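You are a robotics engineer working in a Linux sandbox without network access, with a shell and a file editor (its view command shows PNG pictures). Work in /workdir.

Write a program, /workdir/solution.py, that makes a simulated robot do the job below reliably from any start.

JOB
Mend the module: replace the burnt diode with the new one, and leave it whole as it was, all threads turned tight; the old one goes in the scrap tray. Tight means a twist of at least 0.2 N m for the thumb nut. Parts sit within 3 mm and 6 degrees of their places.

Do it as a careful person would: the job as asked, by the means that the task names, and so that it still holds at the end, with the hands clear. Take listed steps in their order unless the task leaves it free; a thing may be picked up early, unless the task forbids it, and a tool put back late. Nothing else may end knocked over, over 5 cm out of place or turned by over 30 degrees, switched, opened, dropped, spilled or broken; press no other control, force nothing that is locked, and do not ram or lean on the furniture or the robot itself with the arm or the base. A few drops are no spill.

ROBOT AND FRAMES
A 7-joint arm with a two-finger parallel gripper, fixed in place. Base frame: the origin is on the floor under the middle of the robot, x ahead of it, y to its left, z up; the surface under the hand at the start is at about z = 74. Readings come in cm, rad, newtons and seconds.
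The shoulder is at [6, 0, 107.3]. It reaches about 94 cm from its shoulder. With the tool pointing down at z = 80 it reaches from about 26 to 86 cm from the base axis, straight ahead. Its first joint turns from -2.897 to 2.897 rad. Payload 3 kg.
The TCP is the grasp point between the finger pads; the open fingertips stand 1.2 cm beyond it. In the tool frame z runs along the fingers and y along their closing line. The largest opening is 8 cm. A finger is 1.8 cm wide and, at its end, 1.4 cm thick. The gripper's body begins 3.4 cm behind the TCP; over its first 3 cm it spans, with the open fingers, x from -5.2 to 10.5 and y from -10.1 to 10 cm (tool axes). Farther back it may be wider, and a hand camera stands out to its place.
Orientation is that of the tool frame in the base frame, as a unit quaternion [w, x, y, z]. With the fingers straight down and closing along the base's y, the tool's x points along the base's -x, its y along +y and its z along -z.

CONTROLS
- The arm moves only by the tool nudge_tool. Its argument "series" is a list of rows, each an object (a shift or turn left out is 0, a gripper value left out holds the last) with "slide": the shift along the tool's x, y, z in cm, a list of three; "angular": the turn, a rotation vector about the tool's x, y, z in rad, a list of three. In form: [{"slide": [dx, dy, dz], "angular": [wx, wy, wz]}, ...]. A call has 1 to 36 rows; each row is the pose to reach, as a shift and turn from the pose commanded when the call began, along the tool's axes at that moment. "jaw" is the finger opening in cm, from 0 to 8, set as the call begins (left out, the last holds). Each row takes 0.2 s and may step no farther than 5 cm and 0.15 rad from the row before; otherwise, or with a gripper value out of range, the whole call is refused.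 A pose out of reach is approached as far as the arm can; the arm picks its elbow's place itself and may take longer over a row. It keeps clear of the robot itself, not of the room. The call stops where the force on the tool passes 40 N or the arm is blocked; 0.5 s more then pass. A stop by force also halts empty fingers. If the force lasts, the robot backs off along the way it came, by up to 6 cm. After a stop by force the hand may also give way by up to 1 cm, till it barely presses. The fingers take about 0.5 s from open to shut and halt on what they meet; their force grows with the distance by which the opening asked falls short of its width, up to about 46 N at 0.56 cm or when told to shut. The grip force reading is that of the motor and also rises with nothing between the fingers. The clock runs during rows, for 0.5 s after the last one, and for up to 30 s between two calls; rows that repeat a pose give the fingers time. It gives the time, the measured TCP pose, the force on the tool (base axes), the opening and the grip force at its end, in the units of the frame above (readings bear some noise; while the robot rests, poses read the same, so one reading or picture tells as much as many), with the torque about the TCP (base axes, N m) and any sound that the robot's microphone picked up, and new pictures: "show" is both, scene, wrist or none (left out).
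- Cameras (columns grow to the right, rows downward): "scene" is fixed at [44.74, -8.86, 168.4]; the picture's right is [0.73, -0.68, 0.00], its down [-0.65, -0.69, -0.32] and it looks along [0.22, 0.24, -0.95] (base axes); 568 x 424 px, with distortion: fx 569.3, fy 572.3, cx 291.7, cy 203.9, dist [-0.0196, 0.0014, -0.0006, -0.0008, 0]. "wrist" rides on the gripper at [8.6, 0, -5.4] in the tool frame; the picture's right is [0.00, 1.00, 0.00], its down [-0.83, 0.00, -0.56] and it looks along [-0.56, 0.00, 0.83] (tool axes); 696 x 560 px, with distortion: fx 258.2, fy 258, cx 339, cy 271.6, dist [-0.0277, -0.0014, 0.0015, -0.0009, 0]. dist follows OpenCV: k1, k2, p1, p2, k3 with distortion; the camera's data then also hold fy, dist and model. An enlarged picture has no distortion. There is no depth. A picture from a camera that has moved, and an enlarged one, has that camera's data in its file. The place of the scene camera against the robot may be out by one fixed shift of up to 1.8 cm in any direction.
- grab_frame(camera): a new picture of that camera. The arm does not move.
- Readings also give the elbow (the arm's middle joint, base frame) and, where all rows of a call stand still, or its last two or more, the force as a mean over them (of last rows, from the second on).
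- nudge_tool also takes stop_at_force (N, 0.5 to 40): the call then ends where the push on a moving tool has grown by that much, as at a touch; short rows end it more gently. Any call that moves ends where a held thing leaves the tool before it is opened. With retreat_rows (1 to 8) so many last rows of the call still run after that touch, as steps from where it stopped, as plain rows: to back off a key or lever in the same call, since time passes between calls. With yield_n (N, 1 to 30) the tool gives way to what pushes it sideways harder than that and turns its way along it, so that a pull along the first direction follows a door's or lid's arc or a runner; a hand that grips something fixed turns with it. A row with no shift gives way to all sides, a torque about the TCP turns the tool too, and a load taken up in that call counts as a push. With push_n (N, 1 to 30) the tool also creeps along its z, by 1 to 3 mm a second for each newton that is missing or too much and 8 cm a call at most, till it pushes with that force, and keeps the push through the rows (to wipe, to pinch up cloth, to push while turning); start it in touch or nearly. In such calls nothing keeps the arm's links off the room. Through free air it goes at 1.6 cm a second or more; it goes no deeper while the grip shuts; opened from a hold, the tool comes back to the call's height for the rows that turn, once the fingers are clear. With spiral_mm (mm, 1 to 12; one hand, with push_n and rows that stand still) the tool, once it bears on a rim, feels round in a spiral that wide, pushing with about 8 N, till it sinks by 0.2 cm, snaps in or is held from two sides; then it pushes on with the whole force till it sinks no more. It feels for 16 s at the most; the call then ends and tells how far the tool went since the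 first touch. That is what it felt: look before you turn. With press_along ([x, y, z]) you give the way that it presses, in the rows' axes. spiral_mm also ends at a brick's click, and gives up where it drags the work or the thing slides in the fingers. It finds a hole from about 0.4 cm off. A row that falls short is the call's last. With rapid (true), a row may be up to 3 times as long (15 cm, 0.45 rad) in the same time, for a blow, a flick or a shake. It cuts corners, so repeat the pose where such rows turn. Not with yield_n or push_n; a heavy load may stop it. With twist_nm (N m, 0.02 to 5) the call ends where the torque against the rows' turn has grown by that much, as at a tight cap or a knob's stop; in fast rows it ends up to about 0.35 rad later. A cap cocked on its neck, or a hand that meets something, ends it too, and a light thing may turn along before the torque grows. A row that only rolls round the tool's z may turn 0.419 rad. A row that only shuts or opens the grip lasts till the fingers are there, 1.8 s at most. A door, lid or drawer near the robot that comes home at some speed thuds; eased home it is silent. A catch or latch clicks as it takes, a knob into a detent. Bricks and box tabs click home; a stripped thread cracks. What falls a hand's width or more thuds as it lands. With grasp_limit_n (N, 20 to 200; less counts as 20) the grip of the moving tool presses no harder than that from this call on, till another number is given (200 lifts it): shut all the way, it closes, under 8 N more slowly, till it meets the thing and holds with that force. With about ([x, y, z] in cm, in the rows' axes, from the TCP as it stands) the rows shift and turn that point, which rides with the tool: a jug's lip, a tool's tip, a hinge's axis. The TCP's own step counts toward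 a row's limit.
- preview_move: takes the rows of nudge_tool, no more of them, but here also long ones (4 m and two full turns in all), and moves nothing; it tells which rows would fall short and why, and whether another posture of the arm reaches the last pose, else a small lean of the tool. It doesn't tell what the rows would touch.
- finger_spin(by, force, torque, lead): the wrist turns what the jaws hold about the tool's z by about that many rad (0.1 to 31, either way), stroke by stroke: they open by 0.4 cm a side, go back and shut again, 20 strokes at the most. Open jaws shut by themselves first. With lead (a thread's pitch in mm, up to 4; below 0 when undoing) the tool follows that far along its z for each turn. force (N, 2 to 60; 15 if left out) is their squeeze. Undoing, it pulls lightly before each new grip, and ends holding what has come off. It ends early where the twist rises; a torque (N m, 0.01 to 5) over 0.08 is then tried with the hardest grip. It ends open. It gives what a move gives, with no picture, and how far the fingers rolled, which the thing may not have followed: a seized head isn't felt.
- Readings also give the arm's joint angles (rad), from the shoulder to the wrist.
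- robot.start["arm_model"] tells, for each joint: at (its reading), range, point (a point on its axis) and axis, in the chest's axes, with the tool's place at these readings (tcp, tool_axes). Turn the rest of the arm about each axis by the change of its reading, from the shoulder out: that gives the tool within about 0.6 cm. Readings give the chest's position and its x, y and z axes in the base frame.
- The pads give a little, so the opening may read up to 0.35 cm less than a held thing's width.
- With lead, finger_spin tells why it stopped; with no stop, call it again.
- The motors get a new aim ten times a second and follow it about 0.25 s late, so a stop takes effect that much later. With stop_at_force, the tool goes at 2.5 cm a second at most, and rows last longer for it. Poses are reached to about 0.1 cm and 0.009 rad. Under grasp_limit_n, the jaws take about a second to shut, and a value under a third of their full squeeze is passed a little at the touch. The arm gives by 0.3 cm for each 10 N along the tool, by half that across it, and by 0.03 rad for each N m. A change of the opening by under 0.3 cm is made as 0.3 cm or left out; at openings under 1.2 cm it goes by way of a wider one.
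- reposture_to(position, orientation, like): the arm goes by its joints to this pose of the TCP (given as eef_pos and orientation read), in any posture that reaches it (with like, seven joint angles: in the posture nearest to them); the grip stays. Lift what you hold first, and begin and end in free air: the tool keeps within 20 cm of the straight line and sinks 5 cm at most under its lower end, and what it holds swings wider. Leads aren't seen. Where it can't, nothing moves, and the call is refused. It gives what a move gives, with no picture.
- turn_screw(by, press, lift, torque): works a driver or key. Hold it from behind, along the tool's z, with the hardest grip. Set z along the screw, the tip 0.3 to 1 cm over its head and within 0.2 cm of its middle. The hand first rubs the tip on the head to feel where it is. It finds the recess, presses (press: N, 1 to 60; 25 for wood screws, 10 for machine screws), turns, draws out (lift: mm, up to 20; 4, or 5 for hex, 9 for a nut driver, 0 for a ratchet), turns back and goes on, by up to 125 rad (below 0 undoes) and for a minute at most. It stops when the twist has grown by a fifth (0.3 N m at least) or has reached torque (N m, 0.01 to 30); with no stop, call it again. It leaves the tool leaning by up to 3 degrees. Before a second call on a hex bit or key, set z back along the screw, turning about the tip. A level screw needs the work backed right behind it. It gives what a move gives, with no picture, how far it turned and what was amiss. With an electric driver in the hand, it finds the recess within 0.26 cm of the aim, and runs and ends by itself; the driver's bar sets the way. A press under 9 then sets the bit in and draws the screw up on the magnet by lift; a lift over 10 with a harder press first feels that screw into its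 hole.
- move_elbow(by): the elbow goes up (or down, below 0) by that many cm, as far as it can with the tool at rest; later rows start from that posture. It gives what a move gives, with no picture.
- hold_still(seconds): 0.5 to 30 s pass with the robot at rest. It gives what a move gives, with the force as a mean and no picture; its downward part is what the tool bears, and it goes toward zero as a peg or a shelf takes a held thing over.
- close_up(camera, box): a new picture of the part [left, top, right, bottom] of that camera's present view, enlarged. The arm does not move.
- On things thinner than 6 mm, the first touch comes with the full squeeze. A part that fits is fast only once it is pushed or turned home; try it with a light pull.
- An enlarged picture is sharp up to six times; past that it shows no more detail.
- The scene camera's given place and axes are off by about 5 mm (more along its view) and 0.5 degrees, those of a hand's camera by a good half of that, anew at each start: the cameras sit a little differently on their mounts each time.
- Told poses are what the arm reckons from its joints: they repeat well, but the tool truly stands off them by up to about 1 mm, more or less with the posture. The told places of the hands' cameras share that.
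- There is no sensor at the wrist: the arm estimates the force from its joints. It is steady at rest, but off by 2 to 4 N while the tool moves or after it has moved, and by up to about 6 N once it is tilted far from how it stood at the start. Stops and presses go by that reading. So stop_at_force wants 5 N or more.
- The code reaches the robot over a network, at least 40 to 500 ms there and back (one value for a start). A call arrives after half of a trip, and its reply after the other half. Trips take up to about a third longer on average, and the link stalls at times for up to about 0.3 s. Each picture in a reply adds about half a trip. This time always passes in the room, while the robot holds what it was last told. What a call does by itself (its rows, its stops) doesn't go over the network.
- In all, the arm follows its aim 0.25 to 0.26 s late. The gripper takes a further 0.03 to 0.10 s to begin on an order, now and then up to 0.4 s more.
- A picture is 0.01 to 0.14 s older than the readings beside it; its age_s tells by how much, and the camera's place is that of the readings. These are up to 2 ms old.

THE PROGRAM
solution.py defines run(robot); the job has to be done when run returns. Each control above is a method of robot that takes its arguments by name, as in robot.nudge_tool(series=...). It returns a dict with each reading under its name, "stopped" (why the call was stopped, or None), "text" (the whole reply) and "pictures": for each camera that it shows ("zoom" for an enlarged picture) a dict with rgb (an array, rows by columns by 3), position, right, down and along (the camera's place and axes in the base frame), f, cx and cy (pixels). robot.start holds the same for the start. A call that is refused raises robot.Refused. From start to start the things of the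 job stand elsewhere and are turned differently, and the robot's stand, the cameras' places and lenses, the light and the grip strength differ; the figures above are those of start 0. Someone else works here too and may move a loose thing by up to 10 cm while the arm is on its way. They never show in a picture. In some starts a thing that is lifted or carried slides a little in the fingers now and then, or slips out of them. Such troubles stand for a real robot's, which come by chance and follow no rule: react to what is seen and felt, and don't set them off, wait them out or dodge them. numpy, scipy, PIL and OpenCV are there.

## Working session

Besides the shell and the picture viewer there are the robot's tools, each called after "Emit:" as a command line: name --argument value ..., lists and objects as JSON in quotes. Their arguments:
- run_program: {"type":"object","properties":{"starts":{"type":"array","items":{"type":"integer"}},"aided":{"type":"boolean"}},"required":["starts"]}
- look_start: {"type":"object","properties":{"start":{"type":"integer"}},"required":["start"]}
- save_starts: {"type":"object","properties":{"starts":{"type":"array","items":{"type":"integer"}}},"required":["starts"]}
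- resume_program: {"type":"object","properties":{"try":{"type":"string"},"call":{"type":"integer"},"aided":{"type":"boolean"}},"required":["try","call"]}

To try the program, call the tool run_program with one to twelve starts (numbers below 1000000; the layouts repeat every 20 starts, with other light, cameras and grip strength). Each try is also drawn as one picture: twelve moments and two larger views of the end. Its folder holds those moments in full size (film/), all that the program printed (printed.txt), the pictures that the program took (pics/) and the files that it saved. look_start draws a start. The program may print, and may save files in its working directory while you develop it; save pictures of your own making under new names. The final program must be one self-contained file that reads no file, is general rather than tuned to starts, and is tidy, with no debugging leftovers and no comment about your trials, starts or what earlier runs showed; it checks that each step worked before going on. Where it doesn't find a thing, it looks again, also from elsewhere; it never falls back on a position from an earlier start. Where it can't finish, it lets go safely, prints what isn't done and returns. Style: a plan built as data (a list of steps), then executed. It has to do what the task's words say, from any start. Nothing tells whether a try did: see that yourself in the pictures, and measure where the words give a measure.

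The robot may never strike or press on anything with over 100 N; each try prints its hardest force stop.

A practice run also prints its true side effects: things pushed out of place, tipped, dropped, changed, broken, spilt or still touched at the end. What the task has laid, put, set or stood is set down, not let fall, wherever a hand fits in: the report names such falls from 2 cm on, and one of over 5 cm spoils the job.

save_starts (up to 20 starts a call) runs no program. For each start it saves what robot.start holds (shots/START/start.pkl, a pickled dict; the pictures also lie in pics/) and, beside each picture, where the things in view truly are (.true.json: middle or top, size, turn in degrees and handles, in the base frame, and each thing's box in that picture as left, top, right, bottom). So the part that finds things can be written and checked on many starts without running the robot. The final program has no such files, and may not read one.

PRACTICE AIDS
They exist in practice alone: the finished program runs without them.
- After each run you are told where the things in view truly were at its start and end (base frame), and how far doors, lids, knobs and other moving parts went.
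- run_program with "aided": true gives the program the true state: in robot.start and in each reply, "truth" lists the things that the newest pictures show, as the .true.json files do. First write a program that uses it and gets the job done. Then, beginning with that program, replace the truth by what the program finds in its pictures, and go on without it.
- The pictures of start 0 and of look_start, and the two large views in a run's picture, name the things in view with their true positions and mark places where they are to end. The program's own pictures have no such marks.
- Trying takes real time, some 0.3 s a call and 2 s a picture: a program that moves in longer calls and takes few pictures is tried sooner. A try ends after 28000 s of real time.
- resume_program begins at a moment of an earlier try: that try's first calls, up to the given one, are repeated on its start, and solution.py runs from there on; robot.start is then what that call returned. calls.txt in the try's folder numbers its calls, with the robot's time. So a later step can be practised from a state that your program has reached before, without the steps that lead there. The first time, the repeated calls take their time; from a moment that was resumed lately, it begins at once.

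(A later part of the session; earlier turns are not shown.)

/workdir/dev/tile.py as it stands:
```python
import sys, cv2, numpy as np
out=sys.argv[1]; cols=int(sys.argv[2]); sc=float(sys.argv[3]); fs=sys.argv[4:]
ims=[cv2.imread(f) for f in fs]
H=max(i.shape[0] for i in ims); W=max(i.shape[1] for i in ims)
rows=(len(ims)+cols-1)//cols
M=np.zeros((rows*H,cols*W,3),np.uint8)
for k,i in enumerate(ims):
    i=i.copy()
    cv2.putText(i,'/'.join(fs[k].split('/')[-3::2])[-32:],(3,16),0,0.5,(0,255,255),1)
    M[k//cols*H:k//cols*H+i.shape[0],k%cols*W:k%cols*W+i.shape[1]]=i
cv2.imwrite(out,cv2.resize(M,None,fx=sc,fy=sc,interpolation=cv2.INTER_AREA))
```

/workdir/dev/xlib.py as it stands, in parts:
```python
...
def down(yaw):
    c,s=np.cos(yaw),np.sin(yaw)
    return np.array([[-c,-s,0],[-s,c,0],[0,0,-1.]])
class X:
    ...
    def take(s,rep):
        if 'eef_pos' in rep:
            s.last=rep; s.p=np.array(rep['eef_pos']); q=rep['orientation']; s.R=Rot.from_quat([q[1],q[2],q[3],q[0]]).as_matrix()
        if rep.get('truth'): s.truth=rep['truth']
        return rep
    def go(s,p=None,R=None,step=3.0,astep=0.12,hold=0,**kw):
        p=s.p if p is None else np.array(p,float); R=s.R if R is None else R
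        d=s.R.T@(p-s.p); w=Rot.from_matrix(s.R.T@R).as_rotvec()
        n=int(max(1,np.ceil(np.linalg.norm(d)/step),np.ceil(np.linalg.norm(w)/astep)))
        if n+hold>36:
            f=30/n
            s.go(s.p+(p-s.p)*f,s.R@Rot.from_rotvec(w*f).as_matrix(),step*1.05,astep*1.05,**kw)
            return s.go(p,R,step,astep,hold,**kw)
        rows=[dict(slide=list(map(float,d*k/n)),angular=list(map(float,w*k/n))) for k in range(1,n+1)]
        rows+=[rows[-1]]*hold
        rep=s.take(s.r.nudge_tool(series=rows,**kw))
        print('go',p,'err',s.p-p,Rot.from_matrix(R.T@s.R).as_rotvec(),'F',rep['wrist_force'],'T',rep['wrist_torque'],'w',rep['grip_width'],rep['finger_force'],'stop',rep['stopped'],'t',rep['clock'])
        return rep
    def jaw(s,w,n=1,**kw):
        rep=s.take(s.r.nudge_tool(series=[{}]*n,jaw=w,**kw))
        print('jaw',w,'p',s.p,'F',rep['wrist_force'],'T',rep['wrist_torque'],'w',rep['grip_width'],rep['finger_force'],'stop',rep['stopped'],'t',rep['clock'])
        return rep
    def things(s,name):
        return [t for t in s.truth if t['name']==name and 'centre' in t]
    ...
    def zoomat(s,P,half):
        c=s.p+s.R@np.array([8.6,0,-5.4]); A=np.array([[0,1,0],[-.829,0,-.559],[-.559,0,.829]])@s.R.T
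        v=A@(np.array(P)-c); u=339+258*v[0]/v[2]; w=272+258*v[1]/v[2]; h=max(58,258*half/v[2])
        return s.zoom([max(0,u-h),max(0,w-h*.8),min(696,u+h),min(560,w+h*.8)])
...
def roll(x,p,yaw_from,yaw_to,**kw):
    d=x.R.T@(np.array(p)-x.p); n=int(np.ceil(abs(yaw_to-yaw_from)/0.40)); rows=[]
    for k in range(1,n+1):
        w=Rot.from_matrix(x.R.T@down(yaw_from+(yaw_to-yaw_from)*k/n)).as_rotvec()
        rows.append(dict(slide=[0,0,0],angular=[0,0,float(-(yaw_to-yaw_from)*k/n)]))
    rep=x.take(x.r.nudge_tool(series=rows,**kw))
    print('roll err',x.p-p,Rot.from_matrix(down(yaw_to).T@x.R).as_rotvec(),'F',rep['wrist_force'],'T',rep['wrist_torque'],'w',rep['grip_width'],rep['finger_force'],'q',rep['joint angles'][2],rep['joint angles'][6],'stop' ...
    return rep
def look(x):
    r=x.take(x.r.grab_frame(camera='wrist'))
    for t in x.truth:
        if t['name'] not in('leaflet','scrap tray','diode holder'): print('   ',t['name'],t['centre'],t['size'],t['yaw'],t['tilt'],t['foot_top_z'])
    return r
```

```bash
cd /workdir; d=runs/005_start0; grep -v '^    ' $d/printed.txt | cut -c1-190 | sed -n '14,24p;56,78p'; echo ...; grep -v '^    ' $d/printed.txt | cut -c1-170 | tail -24 | head -19; ls $d/pics/*.png | xargs -n1 basename | tr '\n' ' '; python3 dev/tile.py dev/t.png 3 0.8 $(ls $d/pics/*zoom.png | tail -n 5) $(ls $d/pics/*wrist.png | tail -n 1)
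```

```text
go [62.6 14.9 84.1] err [-0.04 -0.02  0.02] [-0.004  0.002 -0.001] F [-0.3, -0.4, -0.2] T [0.2, 0.0, 0.01] w 3.59 0.0 stop None t 36.8
go [62.6  14.9  80.95] err [ 0.06  0.03 -0.02] [-0.004  0.002 -0.004] F [-1.0, -0.3, 1.0] T [0.14, -0.15, -0.05] w 3.59 0.1 stop None t 38.2
go [62.6  14.9  80.95] err [-0.03 -0.07 -0.04] [0.005 0.002 0.005] F [-0.5, 0.4, 2.0] T [-0.05, -0.08, -0.04] w 3.59 0.0 stop None t 39.1
jaw 2.3 p [62.58 14.83 80.91] F [1.2, -0.8, 1.6] T [0.0, -0.14, 0.01] w 2.54 19.2 stop None t 40.2
roll err [-0.17  0.08 -0.03] [-0.002  0.001 -0.004] F [-3.5, 2.8, 0.8] T [0.18, 0.04, -0.12] w 2.54 18.9 q 0.201 -1.922 stop None t 42.4
jaw 3.6 p [62.43 14.98 80.96] F [-0.6, 0.7, 0.5] T [0.14, 0.0, -0.15] w 3.63 0.1 stop None t 44.1
roll err [-0.01 -0.04 -0.02] [ 0.008 -0.001  0.012] F [-0.5, -0.6, 0.8] T [0.07, -0.08, 0.06] w 3.63 0.1 q -0.394 0.84 stop None t 46.3
go [62.6 14.9 81. ] err [-0.03 -0.01  0.01] [ 0.     0.    -0.006] F [-0.9, 0.5, -0.4] T [0.07, -0.15, -0.16] w 3.63 0.2 stop None t 47.1
jaw 2.3 p [62.56 14.89 81.01] F [-0.9, 0.7, 0.2] T [0.04, -0.11, -0.12] w 2.54 18.1 stop None t 48.4
roll err [-0.07  0.02  0.01] [ 0.001  0.002 -0.01 ] F [-1.9, -0.7, 2.5] T [0.15, 0.0, -0.03] w 2.54 18.4 q 0.222 -1.92 stop None t 50.7
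jaw 3.6 p [62.52 14.92 80.96] F [-0.5, 0.1, -0.4] T [0.15, 0.0, -0.08] w 3.63 0.0 stop None t 51.7
go [62.6  14.9  81.35] err [0.04 0.02 0.11] [-0.002 -0.004 -0.01 ] F [-1.9, 1.8, 0.5] T [-0.06, -0.26, -0.09] w 3.63 0.0 stop None t 101.7
jaw 2.3 p [62.62 14.92 81.45] F [-0.8, 1.2, 0.4] T [0.04, -0.12, -0.25] w 2.54 18.6 stop None t 103.0
roll err [-0.05  0.08  0.08] [-0.006  0.001 -0.013] F [-1.9, 0.6, 3.2] T [0.22, 0.07, -0.19] w 2.54 18.0 q 0.25 -1.908 stop None t 105.2
jaw 3.6 p [62.61 14.94 81.39] F [-0.5, 1.2, 0.3] T [0.12, 0.07, 0.06] w 3.63 0.2 stop None t 106.4
roll err [0.   0.03 0.01] [ 0.004 -0.002  0.001] F [-1.5, -0.2, 0.2] T [0.17, -0.3, -0.1] w 3.63 0.0 q -0.344 0.862 stop None t 108.7
go [62.6 14.9 81.4] err [ 0.    0.03 -0.01] [ 0.004 -0.002 -0.006] F [-2.0, 0.4, -0.3] T [0.1, -0.29, -0.06] w 3.63 0.1 stop None t 109.6
jaw 2.3 p [62.59 14.94 81.4 ] F [-4.0, 2.4, 0.2] T [0.01, -0.19, -0.06] w 2.54 17.7 stop None t 110.8
roll err [-0.03  0.09 -0.02] [-0.001 -0.002 -0.013] F [-3.7, 2.0, 1.2] T [-0.02, 0.0, -0.13] w 2.54 17.8 q 0.262 -1.904 stop None t 113.1
jaw 3.6 p [62.57 14.99 81.43] F [-0.5, 0.4, 0.0] T [-0.02, -0.02, -0.14] w 3.63 0.2 stop None t 114.6
roll err [ 0.    0.   -0.09] [0.003 0.007 0.003] F [-0.6, 0.5, 0.2] T [0.13, -0.09, 0.01] w 3.63 0.1 q -0.339 0.857 stop None t 116.8
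go [62.6  14.9  81.45] err [ 0.03 -0.01  0.06] [-0.007 -0.001 -0.004] F [-0.8, -0.2, -0.3] T [0.15, -0.08, -0.09] w 3.63 0.1 stop None t 117.6
jaw 2.3 p [62.63 14.9  81.51] F [-0.9, -1.2, -0.8] T [0.25, -0.07, -0.12] w 2.54 18.6 stop None t 118.9
roll err [-0.04  0.1   0.06] [ 0.003  0.003 -0.017] F [-3.4, 1.4, 3.7] T [0.23, 0.07, -0.06] w 2.54 18.4 q 0.26 -1.904 stop None t 121.1
jaw 3.6 p [62.64 14.92 81.44] F [-0.9, 2.0, 0.8] T [-0.12, -0.03, -0.07] w 3.63 0.0 stop None t 122.1
roll err [0.05 0.   0.02] [-0.007 -0.001  0.001] F [0.0, 1.2, 0.0] T [0.05, -0.04, 0.0] w 3.63 0.1 q -0.34 0.855 stop None t 124.4
go [62.6 14.9 81.5] err [-0.01  0.02 -0.07] [ 0.004 -0.002 -0.008] F [-1.2, 0.8, -0.6] T [0.01, -0.19, -0.1] w 3.63 0.0 stop None t 125.2
jaw 2.3 p [62.63 14.88 81.47] F [-1.2, 0.5, -0.1] T [0.14, -0.15, -0.17] w 2.54 19.0 stop None t 126.3
roll err [ 0.02  0.03 -0.04] [-0.     0.004 -0.019] F [-3.7, 3.4, 3.6] T [0.02, -0.12, -0.05] w 2.54 18.7 q 0.258 -1.902 stop None t 128.7
jaw 3.6 p [62.59 14.93 81.43] F [-0.9, 1.5, 1.1] T [0.14, -0.17, -0.08] w 3.63 0.1 stop None t 129.8
roll err [-0.04 -0.01 -0.12] [ 0.007  0.001 -0.001] F [-0.7, 0.6, 0.0] T [0.04, -0.05, -0.24] w 3.63 0.1 q -0.339 0.867 stop None t 132.0
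go [62.6  14.9  81.55] err [-0.02  0.06  0.02] [-0.002  0.001 -0.006] F [-1.2, 0.5, -0.9] T [0.09, -0.11, -0.23] w 3.63 0.0 stop None t 132.9
: [[1.0, 0.0, 0.0], [0.0, 1.0, 0.0], [0.0, 0.0, 1.0]]
fingers rolled: -5.061
...
jaw 4 p [68.37 -2.52 76.11] F [-1.3, 0.4, 1.0] T [-0.01, -0.21, -0.01] w 4.02 0.0 stop None t 281.6
go [68.437 -2.511 86.   ] err [ 0.033 -0.069  0.02 ] [-0.001 -0.001 -0.006] F [-1.4, 1.3, 0.2] T [-0.04, -0.11, -0.05] w 4.02 0.1 stop None t 283.2
go [63.1 10.  86. ] err [0.06 0.01 0.03] [0.003 0.    0.003] F [-0.1, -0.4, -0.1] T [0.17, 0.0, -0.04] w 6.98 0.1 stop None t 285.1
go [63.1 10.  79. ] err [-0.02  0.07  0.01] [ 0.    -0.003  0.001] F [-0.5, -0.3, 1.1] T [0.18, -0.02, -0.15] w 6.98 0.0 stop None t 287.2
jaw 0 p [63.08 10.05 79.01] F [-0.4, -0.5, 1.2] T [0.13, -0.04, -0.16] w 5.54 46.1 stop None t 288.8
go [63.1 10.  84. ] err [ 0.01  0.01 -0.06] [ 0.    -0.003  0.001] F [-0.9, -0.1, -0.7] T [0.11, 0.02, -0.11] w 5.54 46.4 stop None t 291.4
go [ 64.298 -30.094  84.   ] err [0.082 0.034 0.09 ] [ 0.    -0.003 -0.003] F [-1.9, 1.9, 1.4] T [-0.02, -0.2, -0.03] w 5.54 46.2 stop None t 295.1
go [ 64.298 -30.094  78.   ] err [ 0.072 -0.066  0.19 ] [ 0.001  0.001 -0.001] F [-1.4, 0.1, 0.4] T [-0.02, -0.04, -0.11] w 5.54 45.7 stop None t 296.3
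go [ 64.298 -30.094  76.   ] err [-0.018 -0.066  0.81 ] [ 0.     0.    -0.001] F [0.2, 0.6, 1.5] T [0.01, 0.01, -0.06] w 5.54 46.2 stop stopped in row 8: the force on the
jaw 7 p [ 64.28 -30.15  76.8 ] F [-0.5, 0.4, 1.0] T [0.05, -0.04, 0.03] w 7.06 0.1 stop None t 299.7
go [ 64.298 -30.094  86.   ] err [-0.038  0.004 -0.06 ] [0.001 0.001 0.007] F [-1.2, 1.1, -0.7] T [-0.08, -0.14, -0.01] w 7.06 0.1 stop None t 301.2
go [63.1 10.  86. ] err [-0.12 -0.05  0.11] [0.003 0.006 0.003] F [-1.9, 0.5, -0.4] T [0.04, -0.13, -0.14] w 7.06 0.0 stop None t 304.8
go [63.1 10.  84. ] err [-0.02  0.1   0.02] [-0.008 -0.    -0.007] F [-0.6, 1.0, 1.0] T [-0.08, -0.08, 0.03] w 7.06 0.0 stop None t 308.8
go [63.1 10.  84. ] err [ 0.   -0.04  0.  ] [-0.     0.003 -0.001] F [-0.9, 0.6, 0.7] T [0.05, -0.03, -0.14] w 4.25 0.1 stop None t 312.6
go [63.1 10.  79. ] err [ 0.01  0.05 -0.03] [ 0.  0. -0.] F [-0.5, -0.3, 1.4] T [0.21, 0.07, -0.03] w 4.25 0.2 stop None t 315.3
jaw 0 p [63.06 10.03 78.95] F [-1.0, 1.3, 0.5] T [-0.04, -0.03, -0.04] w 2.92 46.0 stop None t 316.8
go [63.1 10.  84. ] err [ 0.02 -0.03 -0.01] [ 0.  0. -0.] F [-1.0, 0.2, -1.6] T [0.13, -0.1, -0.06] w 2.92 45.7 stop None t 319.6
go [ 73.248 -29.154  84.   ] err [-0.068  0.044 -0.06 ] [-0.001 -0.001  0.003] F [0.0, 0.5, -0.5] T [0.05, 0.04, 0.07] w 2.92 45.9 stop None t 323.3
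go [ 73.248 -29.154  77.   ] err [-0.048 -0.056  0.01 ] [-0.001  0.001  0.003] F [-1.6, 0.0, -0.9] T [0.04, -0.04, -0.08] w 2.92 45.9 stop None t 324.6
000_scene.png 000_wrist.png 003_zoom.png 006_zoom.png 008_zoom.png 010_zoom.png 012_zoom.png 015_zoom.png 017_wrist.png 019_zoom.png 020_wrist.png 021_zoom.png 022_wrist.png 024_zoom.png 025_wrist.png 026_zoom.png 027_wrist.png 029_zoom.png 037_wrist.png 063_wrist.png 089_wrist.png 114_wrist.png 116_wrist.png 117_zoom.png 124_wrist.png 131_wrist.png 155_wrist.png 179_wrist.png 202_wrist.png 204_wrist.png 205_zoom.png 211_wrist.png 214_wrist.png 215_zoom.png 219_wrist.png 226_wrist.png 228_wrist.png 229_zoom.png 231_wrist.png 232_zoom.png 238_wrist.png 244_wrist.png 247_wrist.png 248_zoom.png 250_wrist.png 251_zoom.png 
```

View /workdir/dev/t.png

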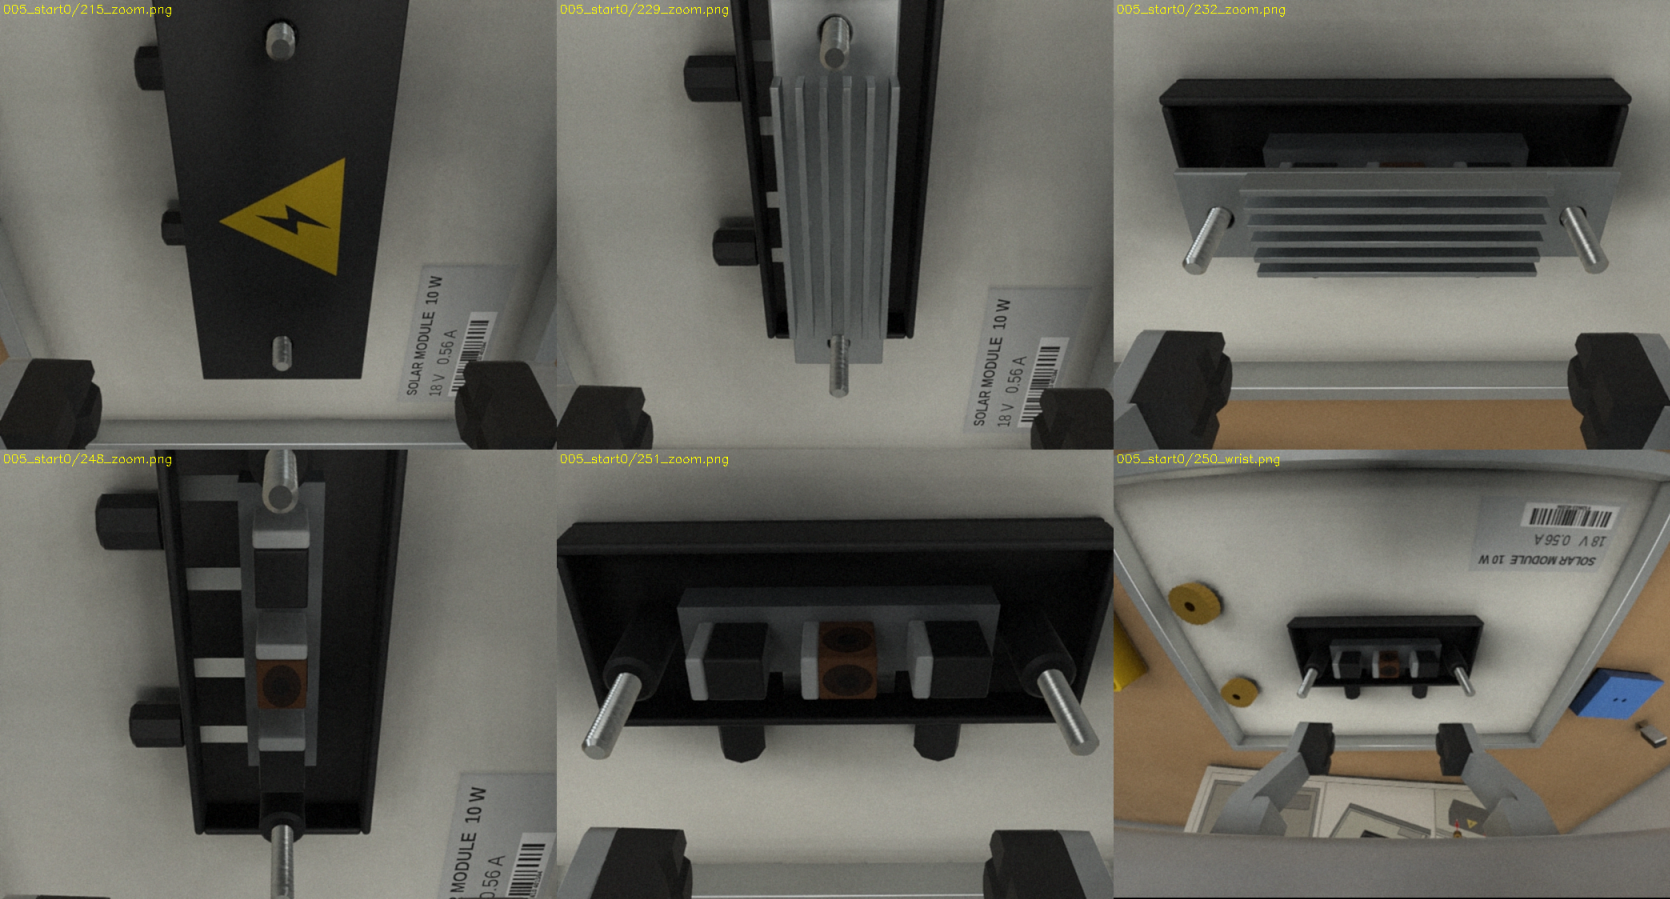

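```bash
cd /workdir; d=runs/005_start0/pics; python3 dev/tile.py dev/t.png 3 0.8 $d/003_zoom.png $d/008_zoom.png $d/012_zoom.png $d/015_zoom.png $d/117_zoom.png $d/021_zoom.png; cat $d/012_zoom.json; echo; cat $d/015_zoom.json; grep -A4 'fingers rolled' runs/005_start*/printed.txt | cut -c1-150
```

```text
{"position": [48.17, 8.13, 103.47], "right": [-0.1082, 0.9941, -0.0014], "down": [0.8214, 0.0902, 0.5633], "along": [0.5601, 0.0598, -0.8262], "f": 1209.5, "cx": 349.5, "cy": -184.1, "age_s": 0.046}
{"position": [48.17, 8.13, 103.47], "right": [-0.1082, 0.9941, -0.0014], "down": [0.8213, 0.0902, 0.5633], "along": [0.5601, 0.0598, -0.8262], "f": 1301.1, "cx": 347.2, "cy": -219.0, "age_s": 0.025}runs/005_start0/printed.txt:fingers rolled: -5.061
runs/005_start0/printed.txt-strokes: 2
runs/005_start0/printed.txt-stopped: it has come off its thread and is still held
runs/005_start0/printed.txt-    upturned module [63.2, 9.9, 77.1] [34.0, 24.0, 6.3] -83.0 0 [74.0, 80.3]
runs/005_start0/printed.txt-    diode box lid [63.2, 9.9, 77.8] [13.6, 5.6, 3.2] -83.0 0 [76.2, 79.4]
--
runs/005_start0/printed.txt:fingers rolled: -4.887
runs/005_start0/printed.txt-strokes: 2
runs/005_start0/printed.txt-stopped: it has come off its thread and is still held
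runs/005_start0/printed.txt-    upturned module [63.1, 10.0, 77.1] [34.0, 24.0, 6.3] -84.0 0 [74.0, 80.3]
runs/005_start0/printed.txt-    heat sink [63.1, 10.0, 78.4] [12.0, 3.0, 1.2] -84.0 0 [77.8, 79.0]
--
runs/005_start3/printed.txt:fingers rolled: -5.061
runs/005_start3/printed.txt-strokes: 2
runs/005_start3/printed.txt-stopped: it has come off its thread and is still held
runs/005_start3/printed.txt-    upturned module [38.8, 43.2, 77.1] [34.0, 24.0, 6.3] -44.0 0 [74.0, 80.3]
runs/005_start3/printed.txt-    diode box lid [38.8, 43.2, 77.8] [13.6, 5.6, 3.2] -44.0 0 [76.2, 79.4]
--
runs/005_start3/printed.txt:fingers rolled: -5.061
runs/005_start3/printed.txt-strokes: 2
runs/005_start3/printed.txt-stopped: it has come off its thread and is still held
runs/005_start3/printed.txt-    upturned module [38.7, 43.2, 77.1] [34.0, 24.0, 6.3] -44.0 0 [74.0, 80.3]
runs/005_start3/printed.txt-    heat sink [38.7, 43.1, 78.4] [12.0, 3.0, 1.2] -44.0 0 [77.8, 79.0]
```

View /workdir/dev/t.png

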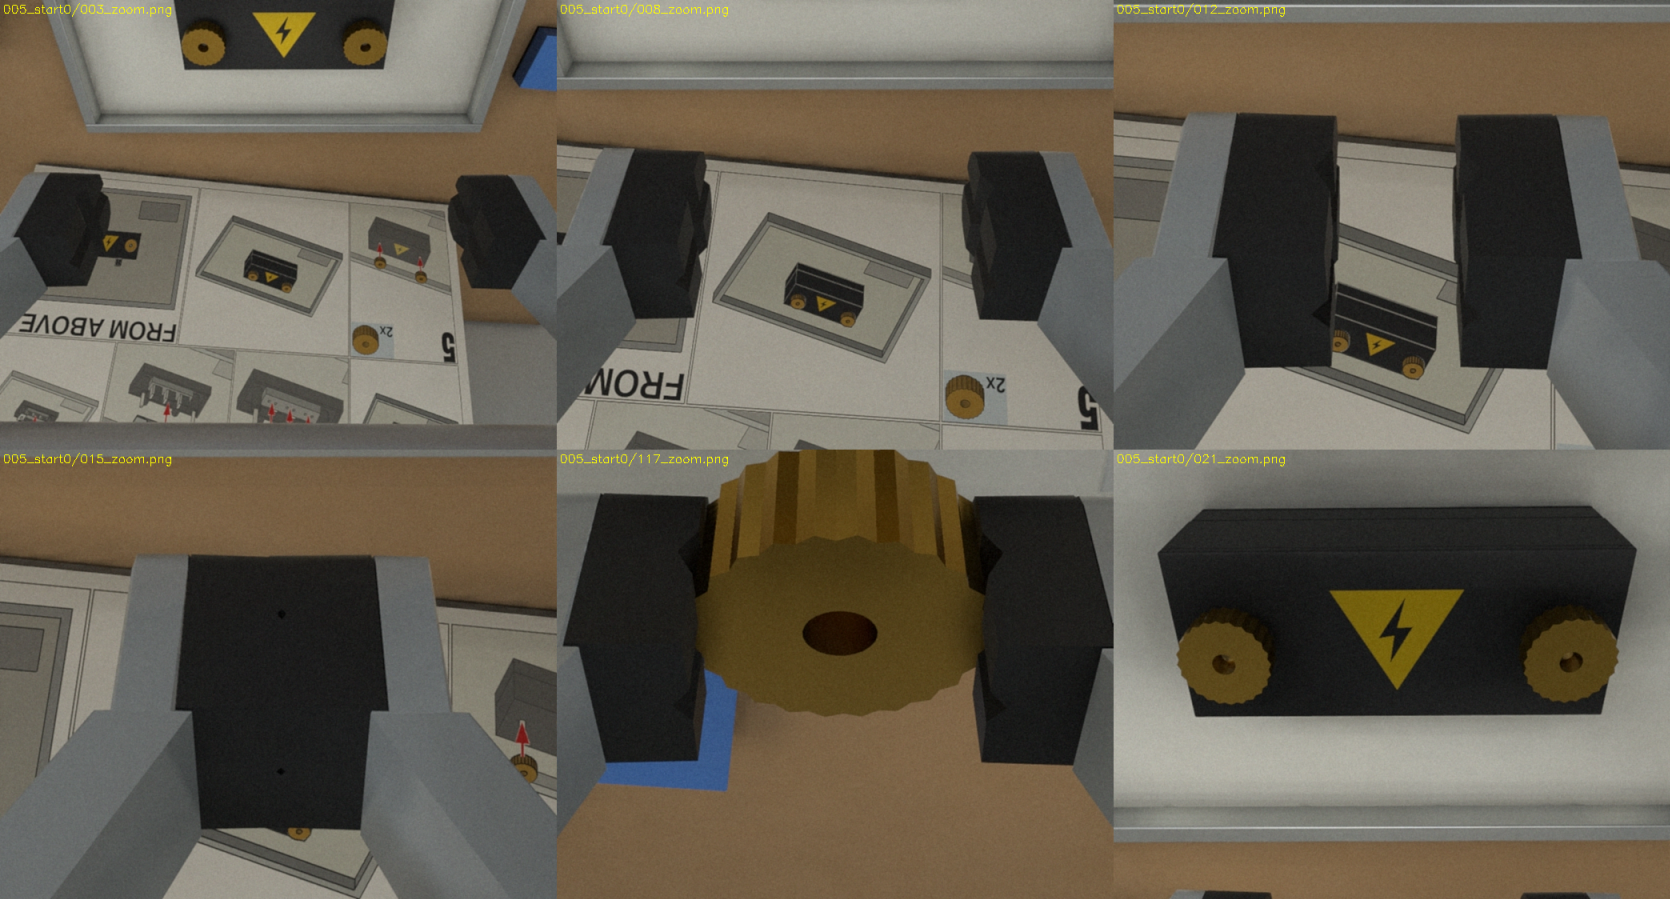

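```bash
cd /workdir; tail -2 runs/005_start0/calls.txt; python3 - <<'E'
import re
s=open('dev/xlib.py').read()
s=s.replace("rep['stopped'],'t'","str(rep['stopped'])[:60],'t'")
s=s.replace("""        if t['name'] not in('leaflet','scrap tray','diode holder'): print(""","""        if t['name'] not in('leaflet','scrap tray','diode holder') and (not names or t['name'] in names): print(""").replace("def look(x):","def look(x,*names):")
s+='''
def tail(r): print('   >>',r['text'].split('chest axes')[1].split('\\n',1)[1:], r['eef_pos'], r['wrist_force'], r['wrist_torque'], r['grip_width'], r['clock'])
'''
open('dev/xlib.py','w').write(s)
E
cat > dev/e3.py <<'E'
def run(robot):
    x=X(robot); look(x,'x')
    m=x.things('upturned module')[0]
    C=np.array(m['centre']); my=np.radians(m['yaw']); yaw=my+np.pi
    U=np.array([np.cos(my),np.sin(my),0]); V=np.array([-U[1],U[0],0]); Z=np.array([0,0,1.]); O=C*[1,1,0]
    R=down(yaw); H=[1,1,0]
    B=np.array(x.things('burnt diode')[0]['centre'])*H
    tray=np.array([63.8,-17.2,0]); N=np.array([70.5,41.1,0]); ny=np.radians(45)
    x.go(B+82*Z,R,jaw=2.4); x.go(B+77.7*Z,R,step=1,stop_at_force=8); x.go(B+77.7*Z,R); x.zoomat(x.p,2.5)
    x.jaw(0)
    for k in range(1,7):
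        x.go(B+(77.7+k*.15)*Z,R)
    look(x,'burnt diode','upturned module')
    x.go(B+83*Z,R); x.zoomat(x.p,2.5); x.zoomat(B+76*Z,5)
    x.go(B+84*Z,down(yaw-np.pi/2)); x.zoomat(B+76*Z,5)
    x.go(tray+84*Z,down(yaw-np.pi/2)); x.go(tray+78*Z); x.go(tray+76*Z,step=.25,stop_at_force=6); x.jaw(3); x.go(tray+86*Z); look(x,'burnt diode')
    x.go(N+86*Z,down(ny)); x.go(N+80*Z,down(ny)); x.zoomat(N+75.5*Z,2.5)
    x.go(N+80*Z,down(ny-np.pi/2)); x.zoomat(N+75.5*Z,2.5)
    x.go(N+80*Z,down(ny)); x.go(N+76.6*Z,down(ny),step=1); x.go(N+76.6*Z,down(ny)); x.zoomat(N+75.5*Z,2.5); x.jaw(0); look(x,'diode')
    x.go(N+84*Z); x.zoomat(x.p,2.5)
    x.go(B+84*Z,R); x.go(B+79.2*Z,R,step=1); x.go(B+79.2*Z,R); x.zoomat(x.p+[0,0,-1],2.5); look(x,'diode')
    x.go(B+77.2*Z,R,step=.2,stop_at_force=6); look(x,'diode')
    r=x.take(robot.nudge_tool(series=[{}]*10,push_n=20,spiral_mm=3)); tail(r); look(x,'diode')
    x.zoomat(x.p+[0,0,-1],2.5)
    x.jaw(2.4); x.go(B+84*Z,R); look(x,'diode','upturned module')
    P=O+40*U+6*V
    x.go(P+84*Z,R,jaw=4.2); x.zoomat(P+75*Z,7); x.go(P+75.3*Z,R); x.jaw(0); x.go(P+83*Z,R); look(x,'heat sink'); x.zoomat(x.p+2*U,4)
    x.go(O+83*Z,R); x.go(O+82*Z,R);x.go(O+82*Z,R); look(x,'heat sink'); x.go(O+78.5*Z,R,step=.25,stop_at_force=6); look(x,'heat sink'); x.jaw(4.2); x.go(O+84*Z,R)
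    P=O+40*U-3*V
    x.go(P+84*Z,R,jaw=7); x.zoomat(P+77*Z,8); x.go(P+76.8*Z,R); x.jaw(0); x.go(P+84.5*Z,R); look(x,'diode box lid'); x.zoomat(x.p+2*U,4)
    x.go(O+84.5*Z,R); x.go(O+81*Z,R);x.go(O+81*Z,R); look(x,'diode box lid'); x.go(O+78.5*Z,R,step=.25,stop_at_force=6); look(x,'diode box lid'); x.jaw(7); x.go(O+84*Z,R)
    for i in range(2):
        P=O+13*U+(i*8-4)*V
        x.go(P+84*Z,R,jaw=3.8); x.go(P+76.1*Z,R); x.go(P+76.1*Z,R); x.jaw(2.3); x.go(P+83*Z,R)
        S=O+(i*10-5)*U
        x.go(S+83*Z,R); x.go(S+82.3*Z,R); x.go(S+81*Z,R,step=.2,stop_at_force=6); look(x,'thumb nut')
        if i==0:
            for k in range(3):
                r=x.take(robot.finger_spin(by=6.3 if k==0 else 31,force=20,lead=1.0,torque=.35)); tail(r); look(x,'thumb nut','upturned module')
        else:
            y1=yaw-2.5; y0=y1+np.pi; p=x.p.copy()
            roll(x,p,yaw,y1); x.jaw(3.6); roll(x,p,y1,y0)
            for k in range(12):
                p=p-[0,0,.05]; x.go(p,down(y0)); x.jaw(2.3); roll(x,p,y0,y1,twist_nm=.3)
                if k%3==0: look(x,'thumb nut')
                x.jaw(3.6); roll(x,p,y1,y0)
            r=x.take(robot.finger_spin(by=12,force=20,lead=1.0,torque=.35)); tail(r); look(x,'thumb nut','upturned module')
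        x.go(x.p+4*Z); x.go(None,R)
    look(x)
    print('\n'*3000)
E
cat dev/xlib.py dev/e3.py > solution.py
```

```text
213 337.5 s grab_frame
214 337.8 s close_up
```

Emit:
resume_program --try "runs/005_start0" --call 214 --aided true

```text
start 0: the program crashed; ended at 1784 s after 1090 calls; force stops 1, the hardest at 40 N; side effects: none; picture: runs/006_start0/film.png
truly, at the start (base frame, cm): upturned module middle [63.1, 10.0, 77.1], turned -84.0 degrees; diode box lid middle [63.1, 10.0, 77.8], turned -84.0 degrees; diode middle [70.5, 41.1, 75.3], turned -135.0 degrees; thumb nut middle [62.6, 14.9, 80.1], turned -84.0 degrees; thumb nut middle [63.7, 5.0, 80.1], turned -84.0 degrees; scrap tray top [63.8, -17.2, 74.4], turned -90.0 degrees; scrap tray middle [63.8, -17.2, 75.4], turned -90.0 degrees
truly, at the end (base frame, cm): upturned module middle [62.9, 9.7, 77.1], turned -83.0 degrees; heat sink middle [74.1, -29.1, 74.6], turned -87.0 degrees; diode box lid middle [62.9, 9.7, 77.8], turned -83.0 degrees; thumb nut middle [62.3, 14.7, 80.1], turned 42.0 degrees; thumb nut middle [68.3, -2.8, 75.3], turned 60.0 degrees; burnt diode middle [63.7, -17.3, 75.7], turned -174.0 degrees; scrap tray top [63.9, -17.2, 74.4], turned -90.0 degrees; diode holder middle [65.8, 32.8, 74.8], turned -90.0 degrees; leaflet middle [93.7, 8.8, 87.3], turned -92.0 degrees; scrap tray middle [63.9, -17.2, 75.4], turned -90.0 degrees
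que'],'w',rep['grip_width'],rep['finger_force'],'stop',str(rep['stopped'])[:60],'t',rep['clock'])
    ~~~~~^^^^^^^^^^^^^^^^^^^^^^^^^^^^^^^^^^^^^^^^^^^^^^^^^^^^^^^^^^^^^^^^^^^^^^^^^^^^^^^^^^^^^^^^^^^^^^^^^^^^^^^^^^^^^^^^^^^^^^^^^^^^^^^^^^^^^^^^^^^^^^^^^^^^^^^^^^^^^^^^^^^^^^^^^^^^^^^^^^^^^^^^^^^^^^^^^^^
    return array2string(a, max_line_width, precision, suppress_small, ' ', "")
    return _array2string(a, options, separator, prefix)
    return f(self, *args, **kwargs)
    format_function = _get_format_function(data, **options)
    return formatdict['float']()
           ~~~~~~~~~~~~~~~~~~~^^
    'float': lambda: FloatingFormat(
                     ~~~~~~~~~~~~~~^
        data, precision, floatmode, suppress, sign, legacy=legacy),
        ^^^^^^^^^^^^^^^^^^^^^^^^^^^^^^^^^^^^^^^^^^^^^^^^^^^^^^^^^^
    self.fillFormat(data)
    ~~~~~~~~~~~~~~~^^^^^^
    max_val = np.max(abs_non_zero)
    return _wrapreduction(a, np.maximum, 'max', axis, None, out,
                          keepdims=keepdims, initial=initial, where=where)
RecursionError: maximum recursion depth exceeded
```

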